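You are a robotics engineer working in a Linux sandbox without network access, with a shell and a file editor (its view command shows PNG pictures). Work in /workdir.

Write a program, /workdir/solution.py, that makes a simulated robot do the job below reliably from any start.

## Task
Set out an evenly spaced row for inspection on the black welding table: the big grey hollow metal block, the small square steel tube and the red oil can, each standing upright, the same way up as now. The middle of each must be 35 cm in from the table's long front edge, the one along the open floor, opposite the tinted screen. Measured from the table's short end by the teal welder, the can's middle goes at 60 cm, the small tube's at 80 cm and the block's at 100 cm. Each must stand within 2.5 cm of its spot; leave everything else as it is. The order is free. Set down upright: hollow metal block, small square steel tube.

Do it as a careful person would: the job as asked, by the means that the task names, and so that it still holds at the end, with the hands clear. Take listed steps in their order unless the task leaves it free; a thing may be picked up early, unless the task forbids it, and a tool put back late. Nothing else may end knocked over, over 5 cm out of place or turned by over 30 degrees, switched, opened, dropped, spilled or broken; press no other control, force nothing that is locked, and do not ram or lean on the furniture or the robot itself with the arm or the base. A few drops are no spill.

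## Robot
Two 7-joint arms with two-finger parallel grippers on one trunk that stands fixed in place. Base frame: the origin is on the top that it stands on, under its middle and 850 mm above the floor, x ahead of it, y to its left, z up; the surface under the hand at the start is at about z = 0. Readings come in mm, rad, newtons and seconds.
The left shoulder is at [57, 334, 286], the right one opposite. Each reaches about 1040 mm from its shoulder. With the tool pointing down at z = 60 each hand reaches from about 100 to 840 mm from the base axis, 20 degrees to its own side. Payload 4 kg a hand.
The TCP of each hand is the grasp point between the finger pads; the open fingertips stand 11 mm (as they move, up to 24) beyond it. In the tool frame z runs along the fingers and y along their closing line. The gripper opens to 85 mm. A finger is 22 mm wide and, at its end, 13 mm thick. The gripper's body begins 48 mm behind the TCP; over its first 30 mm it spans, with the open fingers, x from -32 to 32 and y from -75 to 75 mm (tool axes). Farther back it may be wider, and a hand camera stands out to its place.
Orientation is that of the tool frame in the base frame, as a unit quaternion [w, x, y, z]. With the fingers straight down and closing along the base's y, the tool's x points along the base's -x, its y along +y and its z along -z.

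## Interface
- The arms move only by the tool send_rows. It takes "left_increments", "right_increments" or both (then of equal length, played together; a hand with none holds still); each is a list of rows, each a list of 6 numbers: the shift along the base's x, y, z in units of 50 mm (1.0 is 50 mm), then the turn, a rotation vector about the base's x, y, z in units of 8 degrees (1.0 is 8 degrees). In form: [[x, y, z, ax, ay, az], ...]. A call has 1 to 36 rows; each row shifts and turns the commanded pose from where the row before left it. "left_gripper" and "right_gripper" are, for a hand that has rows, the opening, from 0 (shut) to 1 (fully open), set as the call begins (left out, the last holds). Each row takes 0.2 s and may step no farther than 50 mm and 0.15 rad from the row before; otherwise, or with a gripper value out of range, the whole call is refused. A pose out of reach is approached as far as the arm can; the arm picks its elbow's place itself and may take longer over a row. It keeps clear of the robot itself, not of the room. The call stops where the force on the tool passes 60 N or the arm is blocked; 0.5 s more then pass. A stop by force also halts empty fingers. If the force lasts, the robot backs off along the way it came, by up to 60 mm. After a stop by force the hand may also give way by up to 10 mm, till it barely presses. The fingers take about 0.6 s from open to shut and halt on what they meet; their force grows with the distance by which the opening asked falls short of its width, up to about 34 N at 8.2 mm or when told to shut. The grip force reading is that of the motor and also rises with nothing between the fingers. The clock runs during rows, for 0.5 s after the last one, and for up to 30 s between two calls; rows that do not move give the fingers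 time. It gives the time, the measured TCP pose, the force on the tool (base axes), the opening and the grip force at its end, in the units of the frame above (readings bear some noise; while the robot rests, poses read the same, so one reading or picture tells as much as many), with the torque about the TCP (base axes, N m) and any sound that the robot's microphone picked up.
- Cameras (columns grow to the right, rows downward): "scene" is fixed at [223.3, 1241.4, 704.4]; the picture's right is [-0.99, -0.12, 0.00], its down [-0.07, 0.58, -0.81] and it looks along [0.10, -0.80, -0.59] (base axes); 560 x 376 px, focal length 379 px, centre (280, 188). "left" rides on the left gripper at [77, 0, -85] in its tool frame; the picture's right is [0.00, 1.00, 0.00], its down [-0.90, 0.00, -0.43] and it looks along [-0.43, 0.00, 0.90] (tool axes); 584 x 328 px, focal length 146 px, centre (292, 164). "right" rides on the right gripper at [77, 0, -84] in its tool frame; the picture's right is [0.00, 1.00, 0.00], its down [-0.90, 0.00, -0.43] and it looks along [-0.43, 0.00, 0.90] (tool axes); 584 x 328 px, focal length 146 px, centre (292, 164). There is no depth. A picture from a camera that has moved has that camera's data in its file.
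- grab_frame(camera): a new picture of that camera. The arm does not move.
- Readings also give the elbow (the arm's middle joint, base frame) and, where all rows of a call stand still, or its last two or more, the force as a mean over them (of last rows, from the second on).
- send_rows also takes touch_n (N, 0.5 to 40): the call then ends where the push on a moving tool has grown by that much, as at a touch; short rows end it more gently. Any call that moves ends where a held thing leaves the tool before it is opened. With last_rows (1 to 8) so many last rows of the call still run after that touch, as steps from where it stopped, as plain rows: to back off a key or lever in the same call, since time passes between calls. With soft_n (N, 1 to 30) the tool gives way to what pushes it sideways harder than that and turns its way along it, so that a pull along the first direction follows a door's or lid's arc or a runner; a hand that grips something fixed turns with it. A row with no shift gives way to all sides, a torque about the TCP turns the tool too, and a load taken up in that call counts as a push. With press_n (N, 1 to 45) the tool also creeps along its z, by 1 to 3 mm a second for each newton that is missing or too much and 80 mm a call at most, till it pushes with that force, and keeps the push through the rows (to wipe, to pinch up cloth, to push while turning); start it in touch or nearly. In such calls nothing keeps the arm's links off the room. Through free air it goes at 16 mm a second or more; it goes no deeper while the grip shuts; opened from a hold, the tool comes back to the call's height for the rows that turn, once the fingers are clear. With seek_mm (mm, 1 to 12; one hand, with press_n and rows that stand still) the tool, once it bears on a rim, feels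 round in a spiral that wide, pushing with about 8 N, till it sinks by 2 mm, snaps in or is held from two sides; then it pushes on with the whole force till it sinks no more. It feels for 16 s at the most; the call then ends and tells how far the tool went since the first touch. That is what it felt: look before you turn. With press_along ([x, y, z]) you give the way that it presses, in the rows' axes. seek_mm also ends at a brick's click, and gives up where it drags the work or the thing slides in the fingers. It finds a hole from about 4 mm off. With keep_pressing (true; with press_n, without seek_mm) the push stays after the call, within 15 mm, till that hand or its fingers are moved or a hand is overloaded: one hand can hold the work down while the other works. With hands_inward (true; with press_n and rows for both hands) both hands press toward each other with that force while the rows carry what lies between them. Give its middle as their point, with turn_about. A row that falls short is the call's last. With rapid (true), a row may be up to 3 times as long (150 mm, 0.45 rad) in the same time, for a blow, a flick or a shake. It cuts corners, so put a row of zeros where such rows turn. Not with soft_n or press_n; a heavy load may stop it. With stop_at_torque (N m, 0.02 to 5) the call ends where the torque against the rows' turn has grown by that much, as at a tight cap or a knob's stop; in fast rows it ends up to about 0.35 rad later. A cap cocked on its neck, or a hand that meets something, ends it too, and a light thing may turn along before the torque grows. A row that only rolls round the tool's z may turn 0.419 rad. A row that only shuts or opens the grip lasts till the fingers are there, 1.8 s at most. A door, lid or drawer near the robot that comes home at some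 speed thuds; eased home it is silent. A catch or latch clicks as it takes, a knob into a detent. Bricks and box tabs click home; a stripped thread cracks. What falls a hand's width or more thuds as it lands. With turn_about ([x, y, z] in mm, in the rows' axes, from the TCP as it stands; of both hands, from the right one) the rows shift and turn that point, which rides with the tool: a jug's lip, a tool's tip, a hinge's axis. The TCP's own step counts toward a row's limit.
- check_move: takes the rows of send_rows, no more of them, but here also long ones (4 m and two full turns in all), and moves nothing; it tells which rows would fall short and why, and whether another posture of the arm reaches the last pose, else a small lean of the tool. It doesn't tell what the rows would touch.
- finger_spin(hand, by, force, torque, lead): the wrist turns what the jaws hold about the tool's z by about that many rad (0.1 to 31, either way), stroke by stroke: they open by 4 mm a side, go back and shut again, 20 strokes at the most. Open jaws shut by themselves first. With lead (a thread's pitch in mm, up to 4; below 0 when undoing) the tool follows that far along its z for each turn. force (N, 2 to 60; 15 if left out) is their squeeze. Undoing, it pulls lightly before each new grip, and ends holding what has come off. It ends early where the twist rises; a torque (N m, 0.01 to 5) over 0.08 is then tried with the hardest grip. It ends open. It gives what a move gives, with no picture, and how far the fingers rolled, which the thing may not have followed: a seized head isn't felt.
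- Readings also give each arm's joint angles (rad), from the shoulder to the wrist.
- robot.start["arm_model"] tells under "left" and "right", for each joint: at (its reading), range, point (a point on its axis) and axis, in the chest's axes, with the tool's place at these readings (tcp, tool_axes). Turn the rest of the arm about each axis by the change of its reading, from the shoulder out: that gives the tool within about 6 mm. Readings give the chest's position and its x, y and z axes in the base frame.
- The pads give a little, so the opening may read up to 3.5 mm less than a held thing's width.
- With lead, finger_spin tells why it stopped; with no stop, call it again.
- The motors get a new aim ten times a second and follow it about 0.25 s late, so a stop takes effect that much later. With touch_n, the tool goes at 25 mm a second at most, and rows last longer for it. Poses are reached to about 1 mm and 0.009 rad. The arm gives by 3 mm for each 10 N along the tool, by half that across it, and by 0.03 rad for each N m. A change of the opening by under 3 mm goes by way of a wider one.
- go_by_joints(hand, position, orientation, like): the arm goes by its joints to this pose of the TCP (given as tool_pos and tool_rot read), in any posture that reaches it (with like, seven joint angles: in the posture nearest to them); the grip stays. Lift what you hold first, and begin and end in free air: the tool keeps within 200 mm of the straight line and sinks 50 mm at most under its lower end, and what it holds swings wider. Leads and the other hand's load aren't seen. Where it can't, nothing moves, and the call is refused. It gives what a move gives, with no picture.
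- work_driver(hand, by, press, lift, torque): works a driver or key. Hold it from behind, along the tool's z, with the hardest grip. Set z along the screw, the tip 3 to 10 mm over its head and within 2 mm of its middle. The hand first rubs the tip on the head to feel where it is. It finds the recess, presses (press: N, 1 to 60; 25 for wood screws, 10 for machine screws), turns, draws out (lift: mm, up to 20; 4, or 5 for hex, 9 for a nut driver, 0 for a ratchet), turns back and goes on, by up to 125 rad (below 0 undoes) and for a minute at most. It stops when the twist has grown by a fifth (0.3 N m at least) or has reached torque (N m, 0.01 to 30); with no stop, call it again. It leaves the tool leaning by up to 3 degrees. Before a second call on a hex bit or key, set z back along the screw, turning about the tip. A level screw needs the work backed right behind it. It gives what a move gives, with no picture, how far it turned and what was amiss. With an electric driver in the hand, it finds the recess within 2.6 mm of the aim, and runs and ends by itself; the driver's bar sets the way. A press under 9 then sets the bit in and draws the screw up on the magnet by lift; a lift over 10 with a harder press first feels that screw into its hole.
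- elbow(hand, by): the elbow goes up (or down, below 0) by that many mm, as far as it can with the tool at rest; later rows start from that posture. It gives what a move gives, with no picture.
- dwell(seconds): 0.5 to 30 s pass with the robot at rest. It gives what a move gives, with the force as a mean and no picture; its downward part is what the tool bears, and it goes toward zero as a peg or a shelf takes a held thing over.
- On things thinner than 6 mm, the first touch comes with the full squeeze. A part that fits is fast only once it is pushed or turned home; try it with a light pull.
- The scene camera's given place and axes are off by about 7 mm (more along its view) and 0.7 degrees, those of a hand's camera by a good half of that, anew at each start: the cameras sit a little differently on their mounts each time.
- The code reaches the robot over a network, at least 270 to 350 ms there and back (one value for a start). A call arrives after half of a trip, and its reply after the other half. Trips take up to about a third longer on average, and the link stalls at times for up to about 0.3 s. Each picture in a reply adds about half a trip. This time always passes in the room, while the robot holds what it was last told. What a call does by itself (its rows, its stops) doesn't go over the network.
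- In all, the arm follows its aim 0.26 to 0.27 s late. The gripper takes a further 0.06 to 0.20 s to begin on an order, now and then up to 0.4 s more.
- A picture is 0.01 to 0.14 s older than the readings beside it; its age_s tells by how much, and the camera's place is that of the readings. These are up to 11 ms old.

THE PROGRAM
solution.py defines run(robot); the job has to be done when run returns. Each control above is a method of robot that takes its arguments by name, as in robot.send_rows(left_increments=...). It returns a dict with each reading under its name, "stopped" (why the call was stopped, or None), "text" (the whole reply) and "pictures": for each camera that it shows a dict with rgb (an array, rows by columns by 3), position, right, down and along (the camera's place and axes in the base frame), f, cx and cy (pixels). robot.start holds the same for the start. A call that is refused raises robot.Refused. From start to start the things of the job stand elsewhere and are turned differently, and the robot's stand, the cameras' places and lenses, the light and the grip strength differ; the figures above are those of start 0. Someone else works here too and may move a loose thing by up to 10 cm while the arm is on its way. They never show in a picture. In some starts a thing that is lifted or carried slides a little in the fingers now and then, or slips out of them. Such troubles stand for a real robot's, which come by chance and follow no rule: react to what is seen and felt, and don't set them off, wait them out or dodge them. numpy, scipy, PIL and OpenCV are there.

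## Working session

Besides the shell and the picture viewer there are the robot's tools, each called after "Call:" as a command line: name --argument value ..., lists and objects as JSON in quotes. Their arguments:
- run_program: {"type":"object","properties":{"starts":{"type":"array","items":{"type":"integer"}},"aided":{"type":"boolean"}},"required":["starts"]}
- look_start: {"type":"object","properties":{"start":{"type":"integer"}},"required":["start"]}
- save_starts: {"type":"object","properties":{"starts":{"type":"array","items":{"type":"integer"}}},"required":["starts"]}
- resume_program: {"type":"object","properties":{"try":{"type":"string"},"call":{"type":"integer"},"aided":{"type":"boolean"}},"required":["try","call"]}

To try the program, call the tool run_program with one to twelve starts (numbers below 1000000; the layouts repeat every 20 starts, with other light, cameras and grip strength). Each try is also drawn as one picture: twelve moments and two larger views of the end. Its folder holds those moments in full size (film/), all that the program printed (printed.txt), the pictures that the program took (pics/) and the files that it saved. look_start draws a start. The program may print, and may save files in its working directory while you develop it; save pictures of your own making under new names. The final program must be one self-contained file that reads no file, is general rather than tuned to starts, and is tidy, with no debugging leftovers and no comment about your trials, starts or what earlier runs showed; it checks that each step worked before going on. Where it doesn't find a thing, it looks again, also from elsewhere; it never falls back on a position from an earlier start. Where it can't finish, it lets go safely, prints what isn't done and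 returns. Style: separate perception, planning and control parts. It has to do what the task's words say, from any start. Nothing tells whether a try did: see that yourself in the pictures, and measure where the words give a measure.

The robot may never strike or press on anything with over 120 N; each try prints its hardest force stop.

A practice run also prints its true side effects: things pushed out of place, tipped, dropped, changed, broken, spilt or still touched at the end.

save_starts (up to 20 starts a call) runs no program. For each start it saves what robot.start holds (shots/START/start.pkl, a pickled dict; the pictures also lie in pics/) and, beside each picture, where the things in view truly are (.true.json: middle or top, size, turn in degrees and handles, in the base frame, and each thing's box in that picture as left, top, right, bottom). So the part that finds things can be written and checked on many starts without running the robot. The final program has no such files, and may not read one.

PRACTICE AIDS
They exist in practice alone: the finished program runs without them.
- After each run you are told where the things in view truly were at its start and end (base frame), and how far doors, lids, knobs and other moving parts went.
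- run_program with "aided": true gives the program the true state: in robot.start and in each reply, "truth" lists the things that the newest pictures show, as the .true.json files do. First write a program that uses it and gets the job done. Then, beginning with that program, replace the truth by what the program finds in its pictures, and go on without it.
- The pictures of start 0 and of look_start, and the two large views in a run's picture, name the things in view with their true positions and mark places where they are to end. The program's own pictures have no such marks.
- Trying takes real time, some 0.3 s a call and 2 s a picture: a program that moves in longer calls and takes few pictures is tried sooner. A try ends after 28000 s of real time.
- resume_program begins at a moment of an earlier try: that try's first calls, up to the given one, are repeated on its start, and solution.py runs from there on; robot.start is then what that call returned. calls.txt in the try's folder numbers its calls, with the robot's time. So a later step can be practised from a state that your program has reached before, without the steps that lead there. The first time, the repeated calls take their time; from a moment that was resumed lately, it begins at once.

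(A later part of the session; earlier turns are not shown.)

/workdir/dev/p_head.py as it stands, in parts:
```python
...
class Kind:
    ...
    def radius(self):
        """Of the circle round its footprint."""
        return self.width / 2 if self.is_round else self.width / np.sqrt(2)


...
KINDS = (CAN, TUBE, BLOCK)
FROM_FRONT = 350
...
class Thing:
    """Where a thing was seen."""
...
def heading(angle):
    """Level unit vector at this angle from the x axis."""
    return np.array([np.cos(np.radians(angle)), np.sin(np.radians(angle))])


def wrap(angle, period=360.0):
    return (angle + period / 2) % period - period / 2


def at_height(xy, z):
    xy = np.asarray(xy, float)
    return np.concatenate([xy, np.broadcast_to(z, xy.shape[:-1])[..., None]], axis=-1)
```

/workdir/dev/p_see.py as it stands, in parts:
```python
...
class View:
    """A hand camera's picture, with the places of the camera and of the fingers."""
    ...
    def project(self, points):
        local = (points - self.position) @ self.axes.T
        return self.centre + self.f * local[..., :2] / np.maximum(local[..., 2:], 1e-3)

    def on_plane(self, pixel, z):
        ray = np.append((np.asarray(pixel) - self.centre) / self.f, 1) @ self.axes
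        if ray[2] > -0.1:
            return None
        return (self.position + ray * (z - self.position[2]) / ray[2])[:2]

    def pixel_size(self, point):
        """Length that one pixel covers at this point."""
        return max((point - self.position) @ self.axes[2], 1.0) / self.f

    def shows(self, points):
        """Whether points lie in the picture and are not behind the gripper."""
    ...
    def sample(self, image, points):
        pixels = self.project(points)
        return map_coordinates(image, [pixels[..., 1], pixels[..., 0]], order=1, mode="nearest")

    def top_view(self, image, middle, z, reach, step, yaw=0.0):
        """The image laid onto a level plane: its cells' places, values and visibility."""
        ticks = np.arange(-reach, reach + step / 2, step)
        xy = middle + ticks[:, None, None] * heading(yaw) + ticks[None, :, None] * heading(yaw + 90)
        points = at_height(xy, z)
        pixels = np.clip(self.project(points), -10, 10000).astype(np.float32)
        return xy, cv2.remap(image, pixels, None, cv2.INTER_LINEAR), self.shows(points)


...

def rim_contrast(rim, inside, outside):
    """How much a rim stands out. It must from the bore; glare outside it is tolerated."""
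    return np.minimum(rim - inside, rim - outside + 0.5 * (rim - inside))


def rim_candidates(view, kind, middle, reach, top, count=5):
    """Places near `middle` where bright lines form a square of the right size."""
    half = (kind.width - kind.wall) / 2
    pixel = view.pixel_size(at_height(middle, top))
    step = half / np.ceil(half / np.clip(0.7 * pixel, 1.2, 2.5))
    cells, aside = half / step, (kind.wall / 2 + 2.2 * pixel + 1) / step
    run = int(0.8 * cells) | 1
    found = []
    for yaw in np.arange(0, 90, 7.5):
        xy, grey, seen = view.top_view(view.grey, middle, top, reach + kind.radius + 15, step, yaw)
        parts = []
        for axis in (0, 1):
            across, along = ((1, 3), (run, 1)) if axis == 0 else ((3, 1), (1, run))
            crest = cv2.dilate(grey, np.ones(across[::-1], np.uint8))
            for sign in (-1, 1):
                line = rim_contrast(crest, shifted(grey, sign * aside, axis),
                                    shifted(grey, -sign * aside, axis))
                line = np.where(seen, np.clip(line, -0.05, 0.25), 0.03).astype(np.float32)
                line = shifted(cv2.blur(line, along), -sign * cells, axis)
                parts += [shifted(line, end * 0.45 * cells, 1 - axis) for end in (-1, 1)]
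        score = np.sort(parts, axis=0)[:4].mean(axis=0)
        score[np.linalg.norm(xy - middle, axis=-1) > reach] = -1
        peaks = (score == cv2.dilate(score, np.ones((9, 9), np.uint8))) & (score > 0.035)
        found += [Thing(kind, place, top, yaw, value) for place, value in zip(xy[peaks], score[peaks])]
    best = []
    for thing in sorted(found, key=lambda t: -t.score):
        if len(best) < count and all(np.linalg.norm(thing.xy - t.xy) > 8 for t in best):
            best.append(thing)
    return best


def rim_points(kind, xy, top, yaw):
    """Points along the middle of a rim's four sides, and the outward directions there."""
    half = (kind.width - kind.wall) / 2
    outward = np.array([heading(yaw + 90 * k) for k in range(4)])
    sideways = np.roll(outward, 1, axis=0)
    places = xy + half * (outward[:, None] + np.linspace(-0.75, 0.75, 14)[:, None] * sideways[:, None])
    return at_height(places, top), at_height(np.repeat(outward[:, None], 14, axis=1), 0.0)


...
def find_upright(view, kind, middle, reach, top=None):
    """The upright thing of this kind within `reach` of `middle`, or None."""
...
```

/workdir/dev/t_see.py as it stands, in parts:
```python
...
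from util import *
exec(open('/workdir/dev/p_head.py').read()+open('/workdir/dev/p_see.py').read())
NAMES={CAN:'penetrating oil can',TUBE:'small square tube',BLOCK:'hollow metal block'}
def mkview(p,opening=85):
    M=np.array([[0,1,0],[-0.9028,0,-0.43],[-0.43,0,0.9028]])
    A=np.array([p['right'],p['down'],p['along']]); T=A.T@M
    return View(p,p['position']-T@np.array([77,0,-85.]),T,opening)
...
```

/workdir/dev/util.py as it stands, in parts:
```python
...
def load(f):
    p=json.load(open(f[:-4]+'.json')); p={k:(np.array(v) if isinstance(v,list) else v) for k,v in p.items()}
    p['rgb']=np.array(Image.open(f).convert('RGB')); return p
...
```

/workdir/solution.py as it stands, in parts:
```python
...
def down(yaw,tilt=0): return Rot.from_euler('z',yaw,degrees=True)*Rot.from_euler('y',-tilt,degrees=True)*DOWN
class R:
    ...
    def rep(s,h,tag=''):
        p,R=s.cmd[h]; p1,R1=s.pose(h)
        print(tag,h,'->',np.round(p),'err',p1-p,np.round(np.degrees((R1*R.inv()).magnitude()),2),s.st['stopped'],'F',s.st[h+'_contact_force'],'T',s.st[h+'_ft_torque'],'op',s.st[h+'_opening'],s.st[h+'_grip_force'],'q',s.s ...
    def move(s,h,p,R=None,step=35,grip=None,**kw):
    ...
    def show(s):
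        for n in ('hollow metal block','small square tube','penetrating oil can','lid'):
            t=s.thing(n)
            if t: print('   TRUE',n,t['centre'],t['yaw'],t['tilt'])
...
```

```bash
cd /workdir; python3 - <<'E'
import re
s=open('dev/p_see.py').read()
old=s[s.index('def rim_candidates'):s.index('def rim_points')]
new='''def rim_candidates(view, kind, middle, reach, top, count=5):
    """Places near `middle` where bright lines form a square of the right size."""
    half = (kind.width - kind.wall) / 2
    pixel = view.pixel_size(at_height(middle, top))
    step = half / np.ceil(half / np.clip(0.7 * pixel, 1.2, 2.5))
    cells, aside = half / step, (kind.wall / 2 + 2.2 * pixel + 1) / step
    run = int(0.8 * cells) | 1
    xy, level, visible = view.top_view(view.grey, middle, top, reach + kind.radius + 15, step)
    within = np.linalg.norm(xy - middle, axis=-1) < reach
    found = []
    for yaw in np.arange(0, 90, 7.5):
        grey, seen = turned(level, -yaw), turned(visible, -yaw) > 0.9
        parts = []
        for axis in (0, 1):
            across, along = ((3, 1), (run, 1)) if axis == 0 else ((1, 3), (1, run))
            crest = cv2.dilate(grey, np.ones(across, np.uint8))
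            for sign in (-1, 1):
                line = rim_contrast(crest, shifted(grey, sign * aside, axis),
                                    shifted(grey, -sign * aside, axis))
                line = np.where(seen, np.clip(line, -0.05, 0.25), 0.03).astype(np.float32)
                line = shifted(cv2.blur(line, along), -sign * cells, axis)
                parts += [shifted(line, end * 0.45 * cells, 1 - axis) for end in (-1, 1)]
        score = turned(np.sort(np.stack(parts, axis=-1))[..., :4].mean(axis=-1), yaw)
        peaks = within & (score > 0.035) & (score == cv2.dilate(score, np.ones((9, 9), np.uint8)))
        found += [Thing(kind, place, top, yaw, value) for place, value in zip(xy[peaks], score[peaks])]
    best = []
    for thing in sorted(found, key=lambda t: -t.score):
        if len(best) < count and all(np.linalg.norm(thing.xy - t.xy) > 8 for t in best):
            best.append(thing)
    return best


'''
s=s.replace(old,new)
old=s[s.index('    def top_view'):s.index('def rim_contrast')]
new='''    def top_view(self, image, middle, z, reach, step):
        """The image laid onto a level plane: its cells' places, values and visibility."""
        ticks = step * np.arange(-int(reach / step), int(reach / step) + 1)
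        xy = middle + np.stack(np.meshgrid(ticks, ticks, indexing="ij"), axis=-1)
        points = at_height(xy, z)
        pixels = np.clip(self.project(points), -10, 10000).astype(np.float32)
        return xy, cv2.remap(image, pixels, None, cv2.INTER_LINEAR), self.shows(points)


def shifted(image, cells, axis):
    return np.roll(image, int(round(cells)), axis)


def turned(image, angle):
    """A square top view, with all in it turned about its middle."""
    middle = (len(image) - 1) / 2
    matrix = cv2.getRotationMatrix2D((middle, middle), angle, 1)
    return cv2.warpAffine(image.astype(np.float32), matrix, image.shape)


'''
s=s.replace(old,new)
s=s.replace('''    def on_plane(self, pixel, z):
        ray = np.append((np.asarray(pixel) - self.centre) / self.f, 1) @ self.axes
        if ray[2] > -0.1:
            return None
        return (self.position + ray * (z - self.position[2]) / ray[2])[:2]

''','''    def moved_to_height(self, thing, top):
        """The thing, slid along the line of sight until its top is at this height."""
        share = (top - self.position[2]) / (thing.top - self.position[2])
        return replace(thing, xy=self.position[:2] + share * (thing.xy - self.position[:2]), top=top)

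''')
open('dev/p_see.py','w').write(s)
E
cat > dev/p_table.py <<'E'

FRONT, END = 180.0, -90.0   # rough outward directions of the two table edges that count


def find_table_edge(view, outward):
    """Points on the straight edge where the dark, perforated top gives way to the floor."""
    step, reach = 2.5, 520
    middle = view.position[:2]
    _, level, visible = view.top_view(view.grey, middle, 0.0, reach, step)
    disc = cv2.getStructuringElement(cv2.MORPH_ELLIPSE, (17, 17))
    plain = cv2.morphologyEx(level, cv2.MORPH_OPEN, disc)
    holes = cv2.blur((level - plain > 0.15).astype(np.float32), (21, 21))
    best = None
    for angle in outward + np.arange(-15, 15.1, 1.0):
        floor, dots, seen = (turned(image, -angle) for image in (plain, holes, visible))
        seen = (shifted(seen, 8, 0) > 0.9) & (shifted(seen, -8, 0) > 0.9)
        rise = np.minimum(shifted(floor, -2, 0), shifted(floor, -8, 0)) - shifted(floor, 2, 0)
        support = seen & (rise > 0.05) & (shifted(dots, 14, 0) > 0.02 + shifted(dots, -14, 0))
        votes = (support * np.minimum(rise, 0.2)).sum(axis=1)
        row = int(votes.argmax())
        if best is None or votes[row] > best[0]:
            best = votes[row], angle, row, np.flatnonzero(support[row])
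    _, angle, row, columns = best
    if len(columns) * step < 120:
        return None
    half = len(level) // 2
    line = middle + step * ((row - half) * heading(angle) + (columns - half)[:, None] * heading(angle + 90))
    offsets = np.arange(-10, 10.1, 0.5)
    across = line[:, None] + offsets[:, None] * heading(angle)
    profiles = view.sample(view.grey, at_height(across, 0.0)) ** 2
    steepest = (profiles[:, 8:] - profiles[:, :-8]).argmax(axis=1) + 4
    return across[np.arange(len(line)), steepest]


@dataclass
class Table:
    """The corner between the front edge and the welder's end, and how the table is turned."""
    corner: np.ndarray
    yaw: float

    def spot(self, from_end):
        return self.corner + FROM_FRONT * heading(self.yaw) + from_end * heading(self.yaw + 90)


def fit_table(edges):
    """The table from (outward, points) sightings; None until each edge is confirmed."""
    def misses(values, sightings):
        return [(points - values[:2]) @ heading(outward + values[2]) for outward, points in sightings]

    sightings = list(edges)
    while all(sum(outward == side for outward, _ in sightings) >= 2 for side in (FRONT, END)):
        corner = [np.median([points[:, axis].mean() for outward, points in sightings if outward == side])
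                  for axis, side in enumerate((FRONT, END))]
        values = least_squares(lambda v: np.concatenate(misses(v, sightings)), [*corner, 0.0],
                               loss="soft_l1", f_scale=6).x
        errors = [np.median(np.abs(miss)) for miss in misses(values, sightings)]
        if max(errors) < 12:
            return Table(values[:2], values[2])
        sightings.pop(int(np.argmax(errors)))
    return None

E
cat > dev/p_plan.py <<'E'

# ======================================================================================
# Planning
# ======================================================================================

SIDES = {"left": 1, "right": -1}
TRAVEL_HEIGHT = 240     # an empty hand passes over the can here
CARRY_GAP = 50          # under a carried thing; clears the fixture pins and the torch's nozzle
FULL_OPENING = 85.0


@dataclass
class Pose:
    """A hand that points down. Its camera looks along `yaw`; `lean` tips the fingers that way."""
    pos: np.ndarray
    yaw: float
    lean: float = 0.0

    @property
    def axes(self):
        turn = Rotation.from_euler("ZY", [self.yaw, -self.lean], degrees=True)
        return turn.as_matrix() * [-1, 1, -1]

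    def at(self, xy=None, z=None):
        return replace(self, pos=at_height(self.pos[:2] if xy is None else xy,
                                           self.pos[2] if z is None else z))

    def toward(self, other, share):
        return Pose(*(a + share * (b - a) for a, b in
                      ((self.pos, other.pos), (self.yaw, other.yaw), (self.lean, other.lean))))


class Reach:
    """What one arm reaches with its elbow up."""

    def __init__(self, name, model, chest):
        points = np.array(model["point"]) + chest
        self.side = SIDES[name]
        self.shoulder = np.append(points[0, :2], points[1, 2])
        self.upper_arm = np.linalg.norm(points[3] - points[1])
        self.forearm = np.linalg.norm(points[5] - points[3])
        self.hand = np.linalg.norm(np.array(model["tcp"]) + chest - points[5])

    def bearing(self, xy):
        offset = xy[:2] - self.shoulder[:2]
        return np.degrees(np.arctan2(offset[1], offset[0]))

    def unwound(self, pose, roll=0.0):
        """The pose, with whole turns added to its yaw so that the last joint is near `roll`."""
        middle = self.bearing(pose.pos) + self.side * (180 - roll)
        return replace(pose, yaw=middle + wrap(pose.yaw - middle))

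    def ease(self, pose):
        """1 for a pose well inside the joints' ranges, 0 or less for one at their limits."""
        axes = pose.axes
        to_wrist = pose.pos - self.hand * axes[:, 2] - self.shoulder
        span = np.linalg.norm(to_wrist)
        stretch = min(span - 262, self.upper_arm + self.forearm - 18 - span) / 45
        if stretch <= 0:
            return stretch
        ahead = to_wrist / span
        up = np.array([0, 0, 1.0]) - ahead[2] * ahead
        along = (self.upper_arm ** 2 - self.forearm ** 2 + span ** 2) / (2 * span)
        elbow = along * ahead + np.sqrt(self.upper_arm ** 2 - along ** 2) * up / np.linalg.norm(up)
        hinge = np.cross(to_wrist - elbow, axes[:, 2])
        bend = np.degrees(np.arctan2(np.linalg.norm(hinge), (to_wrist - elbow) @ axes[:, 2]))
        roll = np.degrees(np.arccos(np.clip(-hinge @ axes[:, 1] / np.linalg.norm(hinge), -1, 1)))
        twist = hinge @ np.cross([0, 0, 1.0], ahead) / np.linalg.norm(hinge) / np.linalg.norm(ahead[:2])
        return min(1.0, stretch, (bend - 12) / 15, (112 - bend) / 15, (160 - roll) / 25, (twist - 0.2) / 0.4)


def opening_for(kind):
    return min(FULL_OPENING, kind.width + 24)


def hand_spheres(opening):
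    """The hand as spheres in its own axes: x, y, z and radius."""
    gap = opening / 2
    half = [(0, gap + 6, 10, 12), (0, gap + 12, -18, 16), (0, gap + 14, -50, 20),
            (0, 35, -75, 33), (80, 22, -92, 26)]
    stem = [(0, 0, z, 48) for z in (-110, -160, -210, -260, -310)]
    return np.array(half + [(x, -y, z, radius) for x, y, z, radius in half] + stem, float)


def hand_clearance(pose, opening, posts):
    """Least distance between the hand and upright posts, each given as x, y, radius and top."""
    spheres = hand_spheres(opening)
    centres = pose.pos + spheres[:, :3] @ pose.axes.T
    aside = np.linalg.norm(centres[:, None, :2] - posts[:, :2], axis=-1) - posts[:, 2]
    above = centres[:, 2:] - posts[:, 3]
    return (np.hypot(np.maximum(aside, 0), np.maximum(above, 0)) - spheres[:, 3:]).min()


def load_clearance(kind, xy, foot, posts):
    """Least distance between a thing, with its foot at this height, and the posts."""
    aside = np.linalg.norm(xy - posts[:, :2], axis=-1) - posts[:, 2] - kind.radius
    return np.maximum(aside, foot - posts[:, 3]).min()


@dataclass
class Transfer:
    """How one hand takes a thing and where it sets it down."""
    hand: str
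    grasp: Pose
    place: Pose
    cost: float


def plan_transfers(thing, spot, table_yaw, reaches, posts):
    """Ways to bring an upright thing to a spot, the best first."""
    kind, opening = thing.kind, opening_for(thing.kind)
    grasp_yaws = np.arange(0, 360, 15) if kind.is_round else thing.yaw + np.arange(0, 360, 90)

    def rated(reach, xy, z, yaws, lean):
        for yaw in yaws:
            pose = reach.unwound(Pose(at_height(xy, z), yaw, lean))
            ease = min(reach.ease(pose), reach.ease(pose.at(z=z + 90)))
            room = hand_clearance(pose, opening, posts)
            if ease > 0 and room > 2:
                yield pose, 3 * (1 - ease) + max(0, 45 - room) / 8

    plans = []
    for (name, reach), lean in itertools.product(reaches.items(), (0, 10, -10, 20, -20)):
        grasps = list(rated(reach, thing.xy, thing.top - kind.grip_depth, grasp_yaws, lean))
        places = list(rated(reach, spot, kind.height - kind.grip_depth,
                            table_yaw + np.arange(0, 360, 15), lean))
        for (grasp, grasp_cost), (place, place_cost) in itertools.product(grasps, places):
            askew = 0 if kind.is_round else abs(wrap(place.yaw - table_yaw, 90)) / 45
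            cost = grasp_cost + place_cost + abs(lean) / 15 + abs(place.yaw - grasp.yaw) / 150 + askew
            plans.append(Transfer(name, grasp, place, cost + 0.5 * (name == "right")))
    return sorted(plans, key=lambda plan: plan.cost)


def plan_carry(kind, start, end, reach, posts):
    """Poses that carry a held thing from above `start` to above `end`: straight, round or over."""
    hang = kind.height - kind.grip_depth
    line = end.pos[:2] - start.pos[:2]
    normal = np.array([-line[1], line[0]]) / max(np.linalg.norm(line), 1)
    needed = min(20, 0.9 * min(hand_clearance(p, kind.width, posts) for p in (start, end)),
                 0.9 * min(load_clearance(kind, p.pos[:2], 0, posts) for p in (start, end)))

    def free(pose):
        return (reach.ease(pose) > 0 and hand_clearance(pose, kind.width, posts) >= needed
                and load_clearance(kind, pose.pos[:2], pose.pos[2] - hang, posts) >= needed)

    for gap in (CARRY_GAP, 90, 130, 210):
        first, last = start.at(z=hang + gap), end.at(z=hang + gap)
        for detour, share in [(0, 0.5)] + list(itertools.product((35, -35, 70, -70, 110, -110), (0.5, 0.2, 0.8))):
            via = first.toward(last, share)
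            route = [first, via.at(via.pos[:2] + detour * normal), last] if detour else [first, last]
            if all(free(a.toward(b, part)) for a, b in zip(route, route[1:]) for part in np.linspace(0, 1, 15)):
                return route
    return None


def spot_is_free(kind, spot, others):
    return all(np.linalg.norm(spot - other.xy) > kind.radius + other.kind.radius + 20 for other in others)

E
cat > dev/p_ctrl.py <<'E'

# ======================================================================================
# Control
# ======================================================================================

class Setback(Exception):
    """A step did not work out; the job looks again and goes on from what it sees."""


class Arm:
    """Moves one arm and keeps its latest readings."""
    ROW_TIME = 0.2
    ROWS_PER_CALL = 36

    def __init__(self, robot, name):
        self.robot, self.name, self.reading = robot, name, robot.start
        self.reach = Reach(name, robot.start["arm_model"][name], np.array(robot.start["chest position"]))
        self.mount_error = np.zeros(3)
        self.calibrated = False
        self.parked = False

    def read(self, what):
        return np.array(self.reading[f"{self.name}_{what}"], float)

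    @property
    def axes(self):
        return Rotation.from_quat(np.roll(self.read("tool_rot"), -1)).as_matrix()

    @property
    def pose(self):
        axes = self.axes
        yaw = np.degrees(np.arctan2(-axes[0, 1], axes[1, 1]))
        lean = np.degrees(np.arctan2(axes[:2, 2] @ heading(yaw), -axes[2, 2]))
        roll = np.degrees(self.read("joint angles")[6])
        return self.reach.unwound(Pose(self.read("tool_pos"), yaw, lean), roll)

    @property
    def opening(self):
        return float(self.read("opening"))

    def look(self):
        picture = self.robot.grab_frame(camera=self.name)["pictures"][self.name]
        return View(picture, self.read("tool_pos"), self.axes, self.opening, self.mount_error)

    def rows_through(self, poses):
        rows, pos, axes = [], self.read("tool_pos"), self.axes
        for pose in poses:
            turn = Rotation.from_matrix(pose.axes @ axes.T).as_rotvec(degrees=True)
            rows.append([*((pose.pos - pos) / 50).tolist(), *(turn / 8).tolist()])
            pos, axes = pose.pos, pose.axes
        return rows

    def send(self, rows, **options):
        """Play the rows; gives the reason if they were stopped."""
        for first in range(0, len(rows), self.ROWS_PER_CALL):
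            part = {f"{self.name}_increments": rows[first:first + self.ROWS_PER_CALL]}
            self.reading = self.robot.send_rows(**part, **options)
            if self.reading["stopped"]:
                return self.reading["stopped"]
        return None

    def can_reach(self, poses):
        stages, last = [], self.pose
        for pose in poses:
            stages += [last.toward(pose, share) for share in (1 / 3, 2 / 3, 1)]
            last = pose
        reply = self.robot.check_move(**{f"{self.name}_increments": self.rows_through(stages)})
        return "every row is in reach" in reply["text"]

    def move(self, goal, speed=200):
        """Go straight to a pose, starting and ending gently."""
        start = self.pose
        turn = np.hypot(goal.yaw - start.yaw, goal.lean - start.lean)
        seconds = max(np.linalg.norm(goal.pos - start.pos) / speed, turn / min(38, 0.3 * speed))
        count = int(np.ceil(seconds / self.ROW_TIME)) + 3
        steps = np.minimum(np.minimum(np.arange(1, count + 1), np.arange(count, 0, -1)), 3)
        shares = np.cumsum(steps) / steps.sum()
        self.parked = False
        stopped = self.send(self.rows_through([start.toward(goal, share) for share in shares]))
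        if stopped:
            raise Setback(f"the {self.name} arm was stopped: {stopped}")
        end = self.pose
        if np.linalg.norm(end.pos - goal.pos) > 8 or abs(wrap(end.yaw - goal.yaw)) > 4:
            raise Setback(f"the {self.name} arm fell short of its aim")

    def settle(self, goal, within=0.7):
        """Go to a pose and correct what is left of the error."""
        for _ in range(3):
            self.move(goal, speed=100)
            if np.linalg.norm(self.pose.pos[:2] - goal.pos[:2]) < within:
                break

    def lower(self, z, touch):
        """Go straight down to a height; gives the reason if something stopped that."""
        drop = self.pose.pos[2] - z
        count = int(np.ceil(abs(drop) / 5)) + 1
        return self.send([[0, 0, -drop / count / 50, 0, 0, 0]] * count, touch_n=touch)

    def rise(self, z):
        if self.pose.pos[2] < z - 3:
            self.move(self.pose.at(z=z), speed=120)

    def travel(self, goal):
        """Go to a pose over the top of all that stands on the table."""
        goal = self.reach.unwound(goal)
        self.rise(TRAVEL_HEIGHT)
        self.move(goal.at(z=max(goal.pos[2], TRAVEL_HEIGHT)))
        if goal.pos[2] < TRAVEL_HEIGHT:
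            self.move(goal, speed=120)

    def grip(self, opening):
        self.send([[0] * 6], **{f"{self.name}_gripper": opening / FULL_OPENING})

    def holds(self, kind):
        return kind.width - 5 < self.opening < kind.width + 4

    def park(self):
        """Go out of the other arm's way."""
        if not self.parked:
            side = self.reach.side
            self.travel(Pose(at_height(self.reach.shoulder[:2] + [240, side * 220], 330), side * 90))
            self.parked = True

E
cat > dev/p_job.py <<'E'

# ======================================================================================
# The steps of the job
# ======================================================================================

# Hand, x, y and yaw for looks from above, and the table edges that each should show.
EDGE_LOOKS = (("right", 130, -600, -135, (FRONT, END)), ("right", 20, -660, -180, (FRONT, END)),
              ("left", 230, 100, 90, (FRONT,)), ("right", 60, -700, -110, (FRONT, END)),
              ("right", 200, -620, -200, (END,)), ("right", -40, -600, -220, (FRONT, END)),
              ("left", 200, 560, 120, (FRONT,)))
THING_LOOKS = (("left", 300, 50, 180), ("left", 470, 100, 180), ("left", 200, -20, 180),
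               ("left", 350, -130, 90), ("left", 400, 250, 90), ("left", 330, 50, 20),
               ("right", 450, -250, -90), ("left", 550, 350, 180), ("right", 330, -200, -180))
LOOK_HEIGHT = 340
GOOD_ENOUGH = 11        # from its spot, as the cameras measure it
TRIES_PER_THING = 8


class Job:
    def __init__(self, robot):
        self.robot = robot
        self.arms = {name: Arm(robot, name) for name in SIDES}
        self.table = None
        self.things = {}
        self.tries = dict.fromkeys(KINDS, 0)

    def use(self, name):
        """One arm, with the other out of its way."""
        for other in self.arms.values():
            if other.name != name:
                other.park()
        return self.arms[name]

    def others(self, kind):
        return [thing for thing in self.things.values() if thing.kind != kind]

    def posts(self, kind):
        """All that the hand has to keep clear of while it deals with this kind."""
        posts = [(*thing.xy, thing.kind.radius, thing.top) for thing in self.others(kind)]
        posts += [(*arm.reach.shoulder[:2], 62, 400) for arm in self.arms.values()]
        return np.array(posts + [(0, 0, 55, 150)], float)

    # ---- looking ---------------------------------------------------------------------

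    def look_from(self, name, x, y, yaw):
        arm = self.arms[name] if abs(y) > 500 else self.use(name)
        arm.travel(Pose(np.array([x, y, LOOK_HEIGHT], float), yaw))
        return arm.look()

    def measure_table(self):
        edges = []
        for index, (name, x, y, yaw, sides) in enumerate(EDGE_LOOKS):
            view = self.look_from(name, x, y, yaw)
            found = [(side, find_table_edge(view, side)) for side in sides]
            edges += [(side, points) for side, points in found if points is not None]
            self.table = fit_table(edges) if index >= 2 else None
            if self.table:
                return
        raise Setback("the table's edges were not found")

    def note(self, view, kind, middle, reach):
        """Look for a thing in a view from afar, and remember it if it is there."""
        thing = find_upright(view, kind, middle, reach)
        if thing:
            self.things[kind] = view.moved_to_height(thing, np.clip(thing.top, kind.height, kind.height + 8))
        return thing

    def note_others(self, view, kind):
        for other in self.others(kind):
            if view.shows(at_height(other.xy, other.top)):
                self.note(view, other.kind, other.xy, 120)

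    def survey(self):
        """Look from one place after another until all things have been seen."""
        for look in THING_LOOKS:
            missing = [kind for kind in KINDS if kind not in self.things]
            if not missing:
                return
            view = self.look_from(*look)
            for kind in missing:
                self.note(view, kind, view.position[:2], 420)

    def sight(self, arm, thing, reach):
        """Measure a thing from close by."""
        view = arm.look()
        seen = find_upright(view, thing.kind, thing.xy, reach, thing.top)
        if seen is None:
            del self.things[thing.kind]
            raise Setback(f"the {thing.kind.name} is not where it was")
        self.things[thing.kind] = seen
        return seen, view

    def calibrate(self, arm, thing, yaw):
        """Find how far the camera sits off its given place, from two looks a quarter turn apart."""
        arm.mount_error = np.zeros(3)
        last = arm.reach.unwound(Pose(at_height(thing.xy, TRAVEL_HEIGHT - 20), yaw))
        first = max((replace(last, yaw=last.yaw + turn) for turn in (90, -90)), key=arm.reach.ease)
        sightings, axes = [], []
        for pose in (first, last):
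            arm.travel(pose)
            thing, _ = self.sight(arm, thing, 120)
            sightings.append(thing)
            axes.append(arm.axes[:2, :2])
        error = np.linalg.solve(axes[0] - axes[1], sightings[1].xy - sightings[0].xy)
        if np.linalg.norm(error) > 11 or abs(wrap(sightings[1].yaw - sightings[0].yaw, 90)) > 2.5:
            raise Setback(f"the {thing.kind.name} moved between two looks")
        arm.mount_error, arm.calibrated = np.append(error, 0), True
        return replace(thing, xy=thing.xy + axes[1] @ error)

    # ---- one transfer ----------------------------------------------------------------

    def choose_transfer(self, thing, spot):
        reaches = {name: arm.reach for name, arm in self.arms.items()}
        posts = self.posts(thing.kind)
        for plan in plan_transfers(thing, spot, self.table.yaw, reaches, posts)[:40]:
            route = plan_carry(thing.kind, plan.grasp, plan.place, reaches[plan.hand], posts)
            if route is None:
                continue
            arm = self.use(plan.hand)
            if arm.can_reach([plan.grasp.at(z=TRAVEL_HEIGHT), plan.grasp, *route, plan.place]):
                return arm, plan
        raise Setback(f"no hand can bring the {thing.kind.name} to its spot")

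    def approach(self, arm, thing, grasp):
        """Bring the open fingers down round a thing, looking again at each stage."""
        kind = thing.kind
        play = (opening_for(kind) - kind.width) / 2

        def aimed(z):
            turn = 0 if kind.is_round else wrap(thing.yaw - grasp.yaw, 90)
            return replace(grasp, yaw=grasp.yaw + turn).at(thing.xy, z)

        if play < 5 and not arm.calibrated:
            thing = self.calibrate(arm, thing, grasp.yaw)
        arm.grip(opening_for(kind))
        arm.travel(aimed(thing.top + 75))
        for height in (75, 30, -2):
            if height > 0:
                arm.move(aimed(thing.top + height), speed=80)
            else:
                arm.settle(aimed(arm.pose.pos[2]), within=play / 4)
                self.feel_down(arm, kind, thing.top + height)
            seen, view = self.sight(arm, thing, 120 if height == 75 else 25)
            if np.linalg.norm(seen.xy - thing.xy) > (25 if height == 75 else 8):
                raise Setback(f"the {kind.name} has been moved")
            if height == 75:
                self.note_others(view, kind)
            if height > 0:
                thing = seen
        self.feel_down(arm, kind, thing.top - kind.grip_depth)
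        return thing

    def feel_down(self, arm, kind, z):
        if arm.lower(z, touch=4):
            arm.calibrated = False
            raise Setback(f"the fingers met something on their way down to the {kind.name}")

    def carry(self, arm, kind, place):
        """Lift the held thing and bring it above its spot."""
        route = plan_carry(kind, arm.pose, place, arm.reach, self.posts(kind))
        if route is None:
            raise Setback(f"there is no free way for the {kind.name}")
        for pose in route:
            arm.move(pose, speed=90)
            if not arm.holds(kind):
                raise Setback(f"the {kind.name} slipped out")

    def set_down(self, arm, kind):
        """Lower a held thing until it stands; it may hang lower than it was gripped."""
        lowest = max(kind.height - kind.grip_depth - 12, 26)
        for _ in range(4):
            before = arm.pose.pos[2]
            stopped = arm.lower(lowest, touch=4)
            if not stopped or not arm.holds(kind) or before - arm.pose.pos[2] < 2.5:
                return

    def let_go(self, arm, kind):
        """Set down what the hand holds, open it and take it straight up."""
        if arm.holds(kind) and arm.read("grip_force") > 8:
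            self.set_down(arm, kind)
        arm.grip(opening_for(kind))
        arm.rise(TRAVEL_HEIGHT)

    def transfer(self, thing, spot):
        kind = thing.kind
        arm, plan = self.choose_transfer(thing, spot)
        try:
            self.approach(arm, thing, plan.grasp)
            del self.things[kind]
            arm.grip(0)
            if not arm.holds(kind):
                raise Setback(f"the fingers did not close on the {kind.name}")
            self.carry(arm, kind, plan.place)
        finally:
            self.let_go(arm, kind)
            if kind not in self.things:
                self.note(arm.look(), kind, arm.pose.pos[:2], 150)

    # ---- the whole row ---------------------------------------------------------------

    def misplaced(self):
        return [kind for kind in KINDS if kind not in self.things
                or np.linalg.norm(self.things[kind].xy - self.table.spot(kind.from_end)) > GOOD_ENOUGH]

    def next_move(self):
        """A thing and where it goes next: to its spot, or aside if all spots are taken."""
        waiting = [kind for kind in self.misplaced() if kind in self.things and self.tries[kind] < TRIES_PER_THING]
        waiting.sort(key=lambda kind: self.tries[kind] // 3)
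        choices = [(kind, kind.from_end) for kind in waiting]
        choices += [(kind, from_end) for kind in waiting[::-1] for from_end in (900, 700, 1100)]
        for kind, from_end in choices:
            spot = self.table.spot(from_end)
            if spot_is_free(kind, spot, self.others(kind)) and np.linalg.norm(spot - self.things[kind].xy) > GOOD_ENOUGH:
                return self.things[kind], spot
        return None

    def inspect(self):
        """Forget what was seen and measure each thing afresh from above its spot."""
        self.things = {}
        for kind in KINDS[::-1]:
            spot = self.table.spot(kind.from_end)
            view = self.look_from("left", *(spot + [20, 0]), 150)
            self.note(view, kind, spot, 120)
        self.survey()

    def work(self):
        self.measure_table()
        for _ in range(4):
            while True:
                try:
                    self.survey()
                    move = self.next_move()
                    if move is None:
                        break
                    self.tries[move[0].kind] += 1
                    self.transfer(*move)
                except Setback as setback:
                    print(f"Looking again: {setback}.")
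            self.inspect()
            if self.next_move() is None:
                return

    def report(self):
        for kind in KINDS:
            if kind not in self.things:
                print(f"NOT DONE: the {kind.name} was not seen standing upright.")
                continue
            off = np.linalg.norm(self.things[kind].xy - self.table.spot(kind.from_end))
            print(f"{'Done' if off < 20 else 'NOT DONE'}: the {kind.name} stands {off:.0f} mm from its spot.")


def run(robot):
    job = Job(robot)
    try:
        job.work()
    except (Setback, robot.Refused) as trouble:
        print(f"NOT DONE: {trouble}.")
    else:
        job.report()
E
cat > dev/p_debug.py <<'E'

# ---- debug wrapper (development only) ----
import pickle as _pk, sys as _sys, time as _time
_run=run
_N={'penetrating oil can':'can','small square tube':'tube','hollow metal block':'block'}
np.set_printoptions(suppress=True,precision=1,linewidth=200)
class _Spy:
    def __init__(s,r):
        s._r=r; s.start=r.start; s.Refused=r.Refused; s.f=open('trace.txt','w'); s.last=r.start; s.views=[]; s.n=0; s.hand={'left':r.start,'right':r.start}
    def p(s,*a): print(*a,file=s.f); s.f.flush()
    def __getattr__(s,k):
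        def call(**kw):
            r=getattr(s._r,k)(**kw); s.n+=1
            who=[f.f_code.co_name for f in (_sys._getframe(i) for i in range(1,5))]
            if k=='grab_frame':
                c=kw['camera']; tr={_N[t['name']]:t for t in (r.get('truth') or []) if t['name'] in _N}
                s.views.append(dict(n=s.n,cam=c,pic=r['pictures'][c],reading={a:b for a,b in s.last.items() if a.startswith(c)},truth=tr,who=who))
                s.p(s.n,'LOOK',c,who[1:3],' '.join(f"{n}{[int(v) for v in t['centre']]}y{t['yaw']:.0f}t{t['tilt']}" for n,t in tr.items()))
            elif k=='check_move': s.p(s.n,'CHECK',r['text'][:200])
            else:
                s.last=r; h='left' if 'left_increments' in kw or kw.get('hand')=='left' else 'right'
                a=Rotation.from_quat(np.roll(r[h+'_tool_rot'],-1)).as_matrix(); y=np.degrees(np.arctan2(-a[0,1],a[1,1]))
                snd=[l for l in r['text'].split('\n') if 'sound' in l or 'heard' in l]
                s.p(s.n,f"{r['time_s']}",h[0],'<'.join(who[1:4]),r[h+'_tool_pos'],f"y{y:.0f} l{np.degrees(np.arctan2(a[:2,2]@heading(y),-a[2,2])):.0f}",'op',r[h+'_opening'],'Fz',r[h+'_contact_force'][2],'q',np.array(r[h+'_joint angles']),(r['stopped'] or '')[:110],*snd)
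            return r
        return call
def run(robot):
    spy=_Spy(robot); g=globals()
    fu=g['find_upright']; ft=g['fit_table']
    def fu2(view,kind,middle,reach,top=None):
        t=fu(view,kind,middle,reach,top); spy.p('     find',kind.name,reach,None if t is None else (t.xy,round(float(t.top),1),round(float(t.yaw),1),round(float(t.score),2))); return t
    def ft2(e):
        t=ft(e); spy.p('     table',[(o,len(p),p.mean(0)) for o,p in e],t); return t
    g['find_upright']=fu2; g['fit_table']=ft2
    pr=print
    def pr2(*a,**k):
        pr(*a,**k)
        if 'file' not in k: pr('#####',*a,file=spy.f)
    g['print']=pr2
    try: _run(spy)
    finally: _pk.dump(spy.views,open('views.pkl','wb')); spy.f.close()
E
cat > dev/build.py <<'E'
import sys,os
parts=['head','see','table','plan','ctrl','job']+sys.argv[1:]
open('/workdir/solution.py','w').write(''.join(open(f'/workdir/dev/p_{p}.py').read() for p in parts))
E
python3 dev/build.py; python3 dev/t_see.py | head -8; python3 - <<'E'
import sys,time; sys.path.insert(0,'/workdir/dev'); sys.path.insert(0,'/workdir')
from util import *
import t_see
import solution as S
np.set_printoptions(suppress=True,precision=1)
for n in ['003_right','007_right','009_right','012_right','015_right','019_left','024_left']:
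    v=t_see.mkview(load(f'/workdir/runs/003_start0/pics/{n}.png'))
    t0=time.time(); print(n,[(None if p is None else (len(p),np.median(p,0),p.std(0))) for p in (S.find_table_edge(v,o) for o in (180,-90))],time.time()-t0)
st=pickle.load(open('/workdir/shots/0/start.pkl','rb'))
R={n:S.Reach(n,st['arm_model'][n],np.array(st['chest position'])) for n in S.SIDES}
print(vars(R['left']))
posts=np.array([(60,330,62,400),(60,-330,62,400),(0,0,55,150)],float)
for k,xy,top,spot in [(S.CAN,(330,-110),176,(220,-220)),(S.CAN,(500,-70),176,(220,-270)),(S.TUBE,(313,58),60,(220,-20)),(S.BLOCK,(543,241),104,(220,180)),(S.BLOCK,(543,291),104,(220,230)),(S.BLOCK,(543,341),104,(170,280))]:
    t0=time.time(); p=S.plan_transfers(S.Thing(k,np.array(xy,float),top,0),np.array(spot,float),0,R,posts); print(k.name,len(p),p[:1],round(time.time()-t0,2))
for l in S.THING_LOOKS+S.EDGE_LOOKS: print(l, round(R[l[0]].ease(R[l[0]].unwound(S.Pose(np.array([l[1],l[2],340.]),l[3]))),2))
E
```

```text
 0l | 0.0 -                          | 1.0    1    1  -2   -0  s0.32   | 1.0    1    1   2    0  s0.18   2.9
 0r | 1.0   -2   -1  -0    0  s0.95   | 1.0   -4    2  -3    0  s0.41   | 1.0   -4   -3   3   -0  s0.25   2.8
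 1l | 1.0    2   15  12    0  s0.88   | 1.0    4   -1  -9    0  s0.47   | 1.0    3    1   8   -1  s0.20   2.0
 1r | 1.0   -1   -0   9    0  s0.99   | 0.6 -                          | 1.0   -4    0   7   -0  s0.25   2.2
 2l | 0.0 -                          | 0.6 -                          | 1.0    0   -1   5    0  s0.31   2.7
 2r | 1.0   -1   -0   3    0  s0.85   | 1.0   -2    3  -4    2  s0.36   | 1.0   -2    2   0   -0  s0.18   2.3
 3l | 0.1 -                          | 1.0   -1   -1  -5    0  s0.39   | 1.0   -1    2  -2    0  s0.15   2.7
 3r | 0.3 -                          | 1.0    1    5  -4    0  s0.39   | 1.0    2    1   3    0  s0.17   2.8
003_right [(76, array([377.8,  23.2]), array([ 26.4, 148.2])), (100, array([314. , 212.4]), array([88.9,  4.8]))] 0.6921117305755615
007_right [(122, array([ 225.1, -827.4]), array([ 78. , 296.9])), (107, array([ 320.4, -822.6]), array([203.2,   1.8]))] 0.7697465419769287
009_right [(176, array([-121.5, -602.1]), array([  0.7, 127. ])), (179, array([ 140.7, -823.9]), array([275.9,   1.7]))] 0.7493362426757812
012_right [(98, array([ 863.8, -459.3]), array([  3.6, 183.9])), (85, array([ -14.5, -285.2]), array([61.3,  2.1]))] 0.6419568061828613
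015_right [(191, array([-129.7,  -86.1]), array([  1. , 167.4])), (57, array([-140.2,  -13.2]), array([254.4,  23.8]))] 0.6551628112792969
019_left [(188, array([-122. ,  134.7]), array([  1.1, 159.1])), (62, array([ -3.5, -22. ]), array([190.9,  36.5]))] 0.6089327335357666
024_left [(166, array([-124.1,  503.7]), array([  0.8, 185.3])), (96, array([-11.4, 393.9]), array([104.1,  25.7]))] 0.6734297275543213
{'side': 1, 'shoulder': array([ 59.8, 330. , 285.7]), 'upper_arm': np.float64(420.84681298543774), 'forearm': np.float64(314.4346672999019), 'hand': np.float64(309.5000161550885)}
oil can 2942 [Transfer(hand='left', grasp=Pose(pos=array([ 330., -110.,  145.]), yaw=np.float64(135.0), lean=0), place=Pose(pos=array([ 220., -220.,  145.]), yaw=np.float64(135.0), lean=0), cost=np.float64(0.0))] 0.47
oil can 2073 [Transfer(hand='left', grasp=Pose(pos=array([500., -70., 145.]), yaw=np.float64(240.0), lean=0), place=Pose(pos=array([ 220., -270.,  145.]), yaw=np.float64(239.99999999999997), lean=0), cost=np.float64(0.0336587546529474))] 0.47
small square tube 669 [Transfer(hand='left', grasp=Pose(pos=array([313.,  58.,  38.]), yaw=np.float64(0.0), lean=0), place=Pose(pos=array([220., -20.,  38.]), yaw=np.float64(0.0), lean=0), cost=np.float64(0.4683683224642259))] 0.27
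hollow metal block 183 [Transfer(hand='left', grasp=Pose(pos=array([543., 241.,  79.]), yaw=np.float64(90.0), lean=20), place=Pose(pos=array([220., 180.,  71.]), yaw=np.float64(90.0), lean=20), cost=np.float64(1.3333333333333333))] 0.26
hollow metal block 27 [Transfer(hand='left', grasp=Pose(pos=array([543., 291.,  79.]), yaw=np.float64(180.0), lean=20), place=Pose(pos=array([220., 230.,  71.]), yaw=np.float64(165.0), lean=20), cost=np.float64(2.1329495972713897))] 0.2
hollow metal block 0 [] 0.16
('left', 300, 50, 180) 1.0
('left', 470, 100, 180) 1.0
('left', 200, -20, 180) 1.0
('left', 350, -130, 90) 1.0
('left', 400, 250, 90) 1.0
('left', 330, 50, 20) 1.0
('right', 450, -250, -90) 1.0
('left', 550, 350, 180) 1.0
('right', 330, -200, -180) 1.0
('right', 130, -600, -135, (180.0, -90.0)) 1.0
('right', 20, -660, -180, (180.0, -90.0)) 1.0
('left', 230, 100, 90, (180.0,)) 1.0
('right', 60, -700, -110, (180.0, -90.0)) 0.0
('right', 200, -620, -200, (-90.0,)) 1.0
('right', -40, -600, -220, (180.0, -90.0)) 1.0
('left', 200, 560, 120, (180.0,)) 1.0
```

```bash
cd /workdir
sed -i 's/("right", 60, -700, -110, (FRONT, END))/("right", 60, -680, -160, (FRONT, END))/' dev/p_job.py; python3 dev/build.py debug
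```

```text
(no output)
```

Call:
run_program --starts '[0,3,8]' --aided true

```text
start 0: the program ran to its end; ended at 395 s after 171 calls; force stops 0; side effects: oil/cap was pushed out of place; oil/cap came off; picture: runs/006_start0/film.png
truly, at the start (base frame, mm): hollow metal block middle [542.0, 241.0, 56.0], turned -90.0 degrees; welding table middle top [250.0, 360.0, 0.0], turned -90.0 degrees; small square tube middle [313.0, 58.0, 30.0], turned 159.0 degrees; penetrating oil can middle [330.0, -110.0, 81.0], turned -90.0 degrees; welding table tool side top [520.0, -440.0, 0.0], turned -90.0 degrees; lid middle [330.0, -110.0, 153.0], turned -90.0 degrees; knurled fixture pin middle [500.0, 350.0, 9.0], turned -19.0 degrees; flat fixture stop middle [500.0, 378.0, 6.0], turned -90.0 degrees; steel base plate middle [544.0, 242.0, 4.0], turned -90.0 degrees; knurled fixture pin middle [500.0, 400.0, 9.0], turned -90.0 degrees; gas nozzle middle [463.0, -178.0, 27.0], turned -30.0 degrees; knurled fixture pin middle [600.0, 350.0, 9.0], turned 18.0 degrees; flat fixture stop middle [600.0, 378.0, 6.0], turned -90.0 degrees; knurled fixture pin middle [600.0, 400.0, 9.0], turned -53.0 degrees; knurled fixture pin middle [650.0, 250.0, 9.0], turned -16.0 degrees; flat fixture stop middle [650.0, 228.0, 6.0], turned -90.0 degrees
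truly, at the end (base frame, mm): hollow metal block middle [226.0, 175.0, 48.0], turned -90.0 degrees; welding table middle top [250.0, 360.0, 0.0], turned -90.0 degrees; small square tube middle [228.0, -27.0, 30.0], turned -180.0 degrees; penetrating oil can middle [330.0, -110.0, 81.0], turned -90.0 degrees; welding table tool side top [520.0, -440.0, 0.0], turned -90.0 degrees; lid middle [226.0, -230.0, 23.0], turned -81.0 degrees; gas nozzle middle [463.0, -178.0, 27.0], turned -30.0 degrees; knurled fixture pin middle [500.0, 400.0, 9.0], turned -90.0 degrees; welding torch middle [499.0, -383.0, 27.0], turned -30.0 degrees; torch trigger middle [389.0, -485.0, 53.0], slid to -0.0 (shut 0.0, open 3.0); flat fixture stop middle [500.0, 378.0, 6.0], turned -90.0 degrees; knurled fixture pin middle [500.0, 350.0, 9.0], turned -19.0 degrees
truly, parts that move: torch trigger slides from 0 (shut) to 3 (open) mm: -0 at the start, -0 to -0 on the way, -0 at the end; anti-spatter spray bottle trigger turns from 0 (shut) to 20 (open) degrees: -0 at the start, -0 to -0 on the way, -0 at the end
NOT DONE: the oil can was not seen standing upright.
Done: the small square tube stands 2 mm from its spot.
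Done: the hollow metal block stands 2 mm from its spot.

start 3: the program ran to its end; ended at 175 s after 84 calls; force stops 0; side effects: none; picture: runs/006_start3/film.png
truly, at the start (base frame, mm): hollow metal block middle [543.0, 241.0, 56.0], turned -90.0 degrees; welding table middle top [250.0, 360.0, 0.0], turned -90.0 degrees; small square tube middle [353.0, -20.0, 30.0], turned 149.0 degrees; penetrating oil can middle [330.0, -110.0, 81.0], turned -90.0 degrees; welding table tool side top [520.0, -440.0, 0.0], turned -90.0 degrees; lid middle [330.0, -110.0, 153.0], turned -90.0 degrees; gas nozzle middle [463.0, -178.0, 27.0], turned -30.0 degrees; steel base plate middle [544.0, 242.0, 4.0], turned -90.0 degrees; knurled fixture pin middle [500.0, 350.0, 9.0], turned -19.0 degrees; knurled fixture pin middle [650.0, 200.0, 9.0], turned 55.0 degrees; flat fixture stop middle [657.0, -142.0, 6.0], turned -84.0 degrees; knurled fixture pin middle [650.0, 250.0, 9.0], turned -16.0 degrees; flat fixture stop middle [650.0, 227.0, 6.0], turned -90.0 degrees; knurled fixture pin middle [600.0, 350.0, 9.0], turned 18.0 degrees; flat fixture stop middle [500.0, 377.0, 6.0], turned -90.0 degrees; knurled fixture pin middle [500.0, 400.0, 9.0], turned -90.0 degrees
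truly, at the end (base frame, mm): hollow metal block middle [225.0, 172.0, 48.0], turned -90.0 degrees; welding table middle top [250.0, 360.0, 0.0], turned -90.0 degrees; small square tube middle [221.0, -28.0, 30.0], turned 180.0 degrees; penetrating oil can middle [221.0, -230.0, 81.0], turned -90.0 degrees; welding table tool side top [520.0, -440.0, 0.0], turned -90.0 degrees; lid middle [221.0, -230.0, 153.0], turned -90.0 degrees; torch trigger middle [389.0, -485.0, 53.0], slid to -0.0 (shut 0.0, open 3.0); wire brush middle [210.0, -600.0, 20.0], turned -85.0 degrees; welding torch middle [499.0, -383.0, 27.0], turned -30.0 degrees; gas nozzle middle [463.0, -178.0, 27.0], turned -30.0 degrees
truly, parts that move: torch trigger slides from 0 (shut) to 3 (open) mm: -0 at the start, -0 to -0 on the way, -0 at the end
Done: the oil can stands 4 mm from its spot.
Done: the small square tube stands 2 mm from its spot.
Done: the hollow metal block stands 3 mm from its spot.

start 8: the program ran to its end; ended at 194 s after 87 calls; force stops 0; side effects: none; picture: runs/006_start8/film.png
truly, at the start (base frame, mm): hollow metal block middle [542.0, 291.0, 56.0], turned -90.0 degrees; welding table middle top [250.0, 410.0, 0.0], turned -90.0 degrees; small square tube middle [340.0, 49.0, 30.0], turned 164.0 degrees; penetrating oil can middle [330.0, -60.0, 81.0], turned -90.0 degrees; welding table tool side top [520.0, -390.0, 0.0], turned -90.0 degrees; lid middle [330.0, -60.0, 153.0], turned -90.0 degrees; gas nozzle middle [463.0, -128.0, 27.0], turned -30.0 degrees; flat fixture stop middle [657.0, -92.0, 6.0], turned -84.0 degrees; steel base plate middle [544.0, 292.0, 4.0], turned -90.0 degrees; knurled fixture pin middle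 [500.0, 400.0, 9.0], turned -19.0 degrees; flat fixture stop middle [500.0, 428.0, 6.0], turned -90.0 degrees; knurled fixture pin middle [500.0, 450.0, 9.0], turned -90.0 degrees; knurled fixture pin middle [600.0, 400.0, 9.0], turned 18.0 degrees; knurled fixture pin middle [650.0, 300.0, 9.0], turned -16.0 degrees; knurled fixture pin middle [650.0, 250.0, 9.0], turned 55.0 degrees; flat fixture stop middle [650.0, 278.0, 6.0], turned -90.0 degrees
truly, at the end (base frame, mm): hollow metal block middle [225.0, 226.0, 48.0], turned -105.0 degrees; welding table middle top [250.0, 410.0, 0.0], turned -90.0 degrees; small square tube middle [220.0, 27.0, 30.0], turned -180.0 degrees; penetrating oil can middle [225.0, -173.0, 81.0], turned -90.0 degrees; welding table tool side top [520.0, -390.0, 0.0], turned -90.0 degrees; lid middle [225.0, -173.0, 153.0], turned -90.0 degrees; torch trigger middle [389.0, -435.0, 53.0], slid to -0.0 (shut 0.0, open 3.0); wire brush middle [210.0, -550.0, 20.0], turned -85.0 degrees; welding torch middle [499.0, -333.0, 27.0], turned -30.0 degrees; gas nozzle middle [463.0, -128.0, 27.0], turned -30.0 degrees
truly, parts that move: torch trigger slides from 0 (shut) to 3 (open) mm: -0 at the start, -0 to -0 on the way, -0 at the end
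Done: the oil can stands 3 mm from its spot.
Done: the small square tube stands 4 mm from its spot.
Done: the hollow metal block stands 1 mm from its spot.
```

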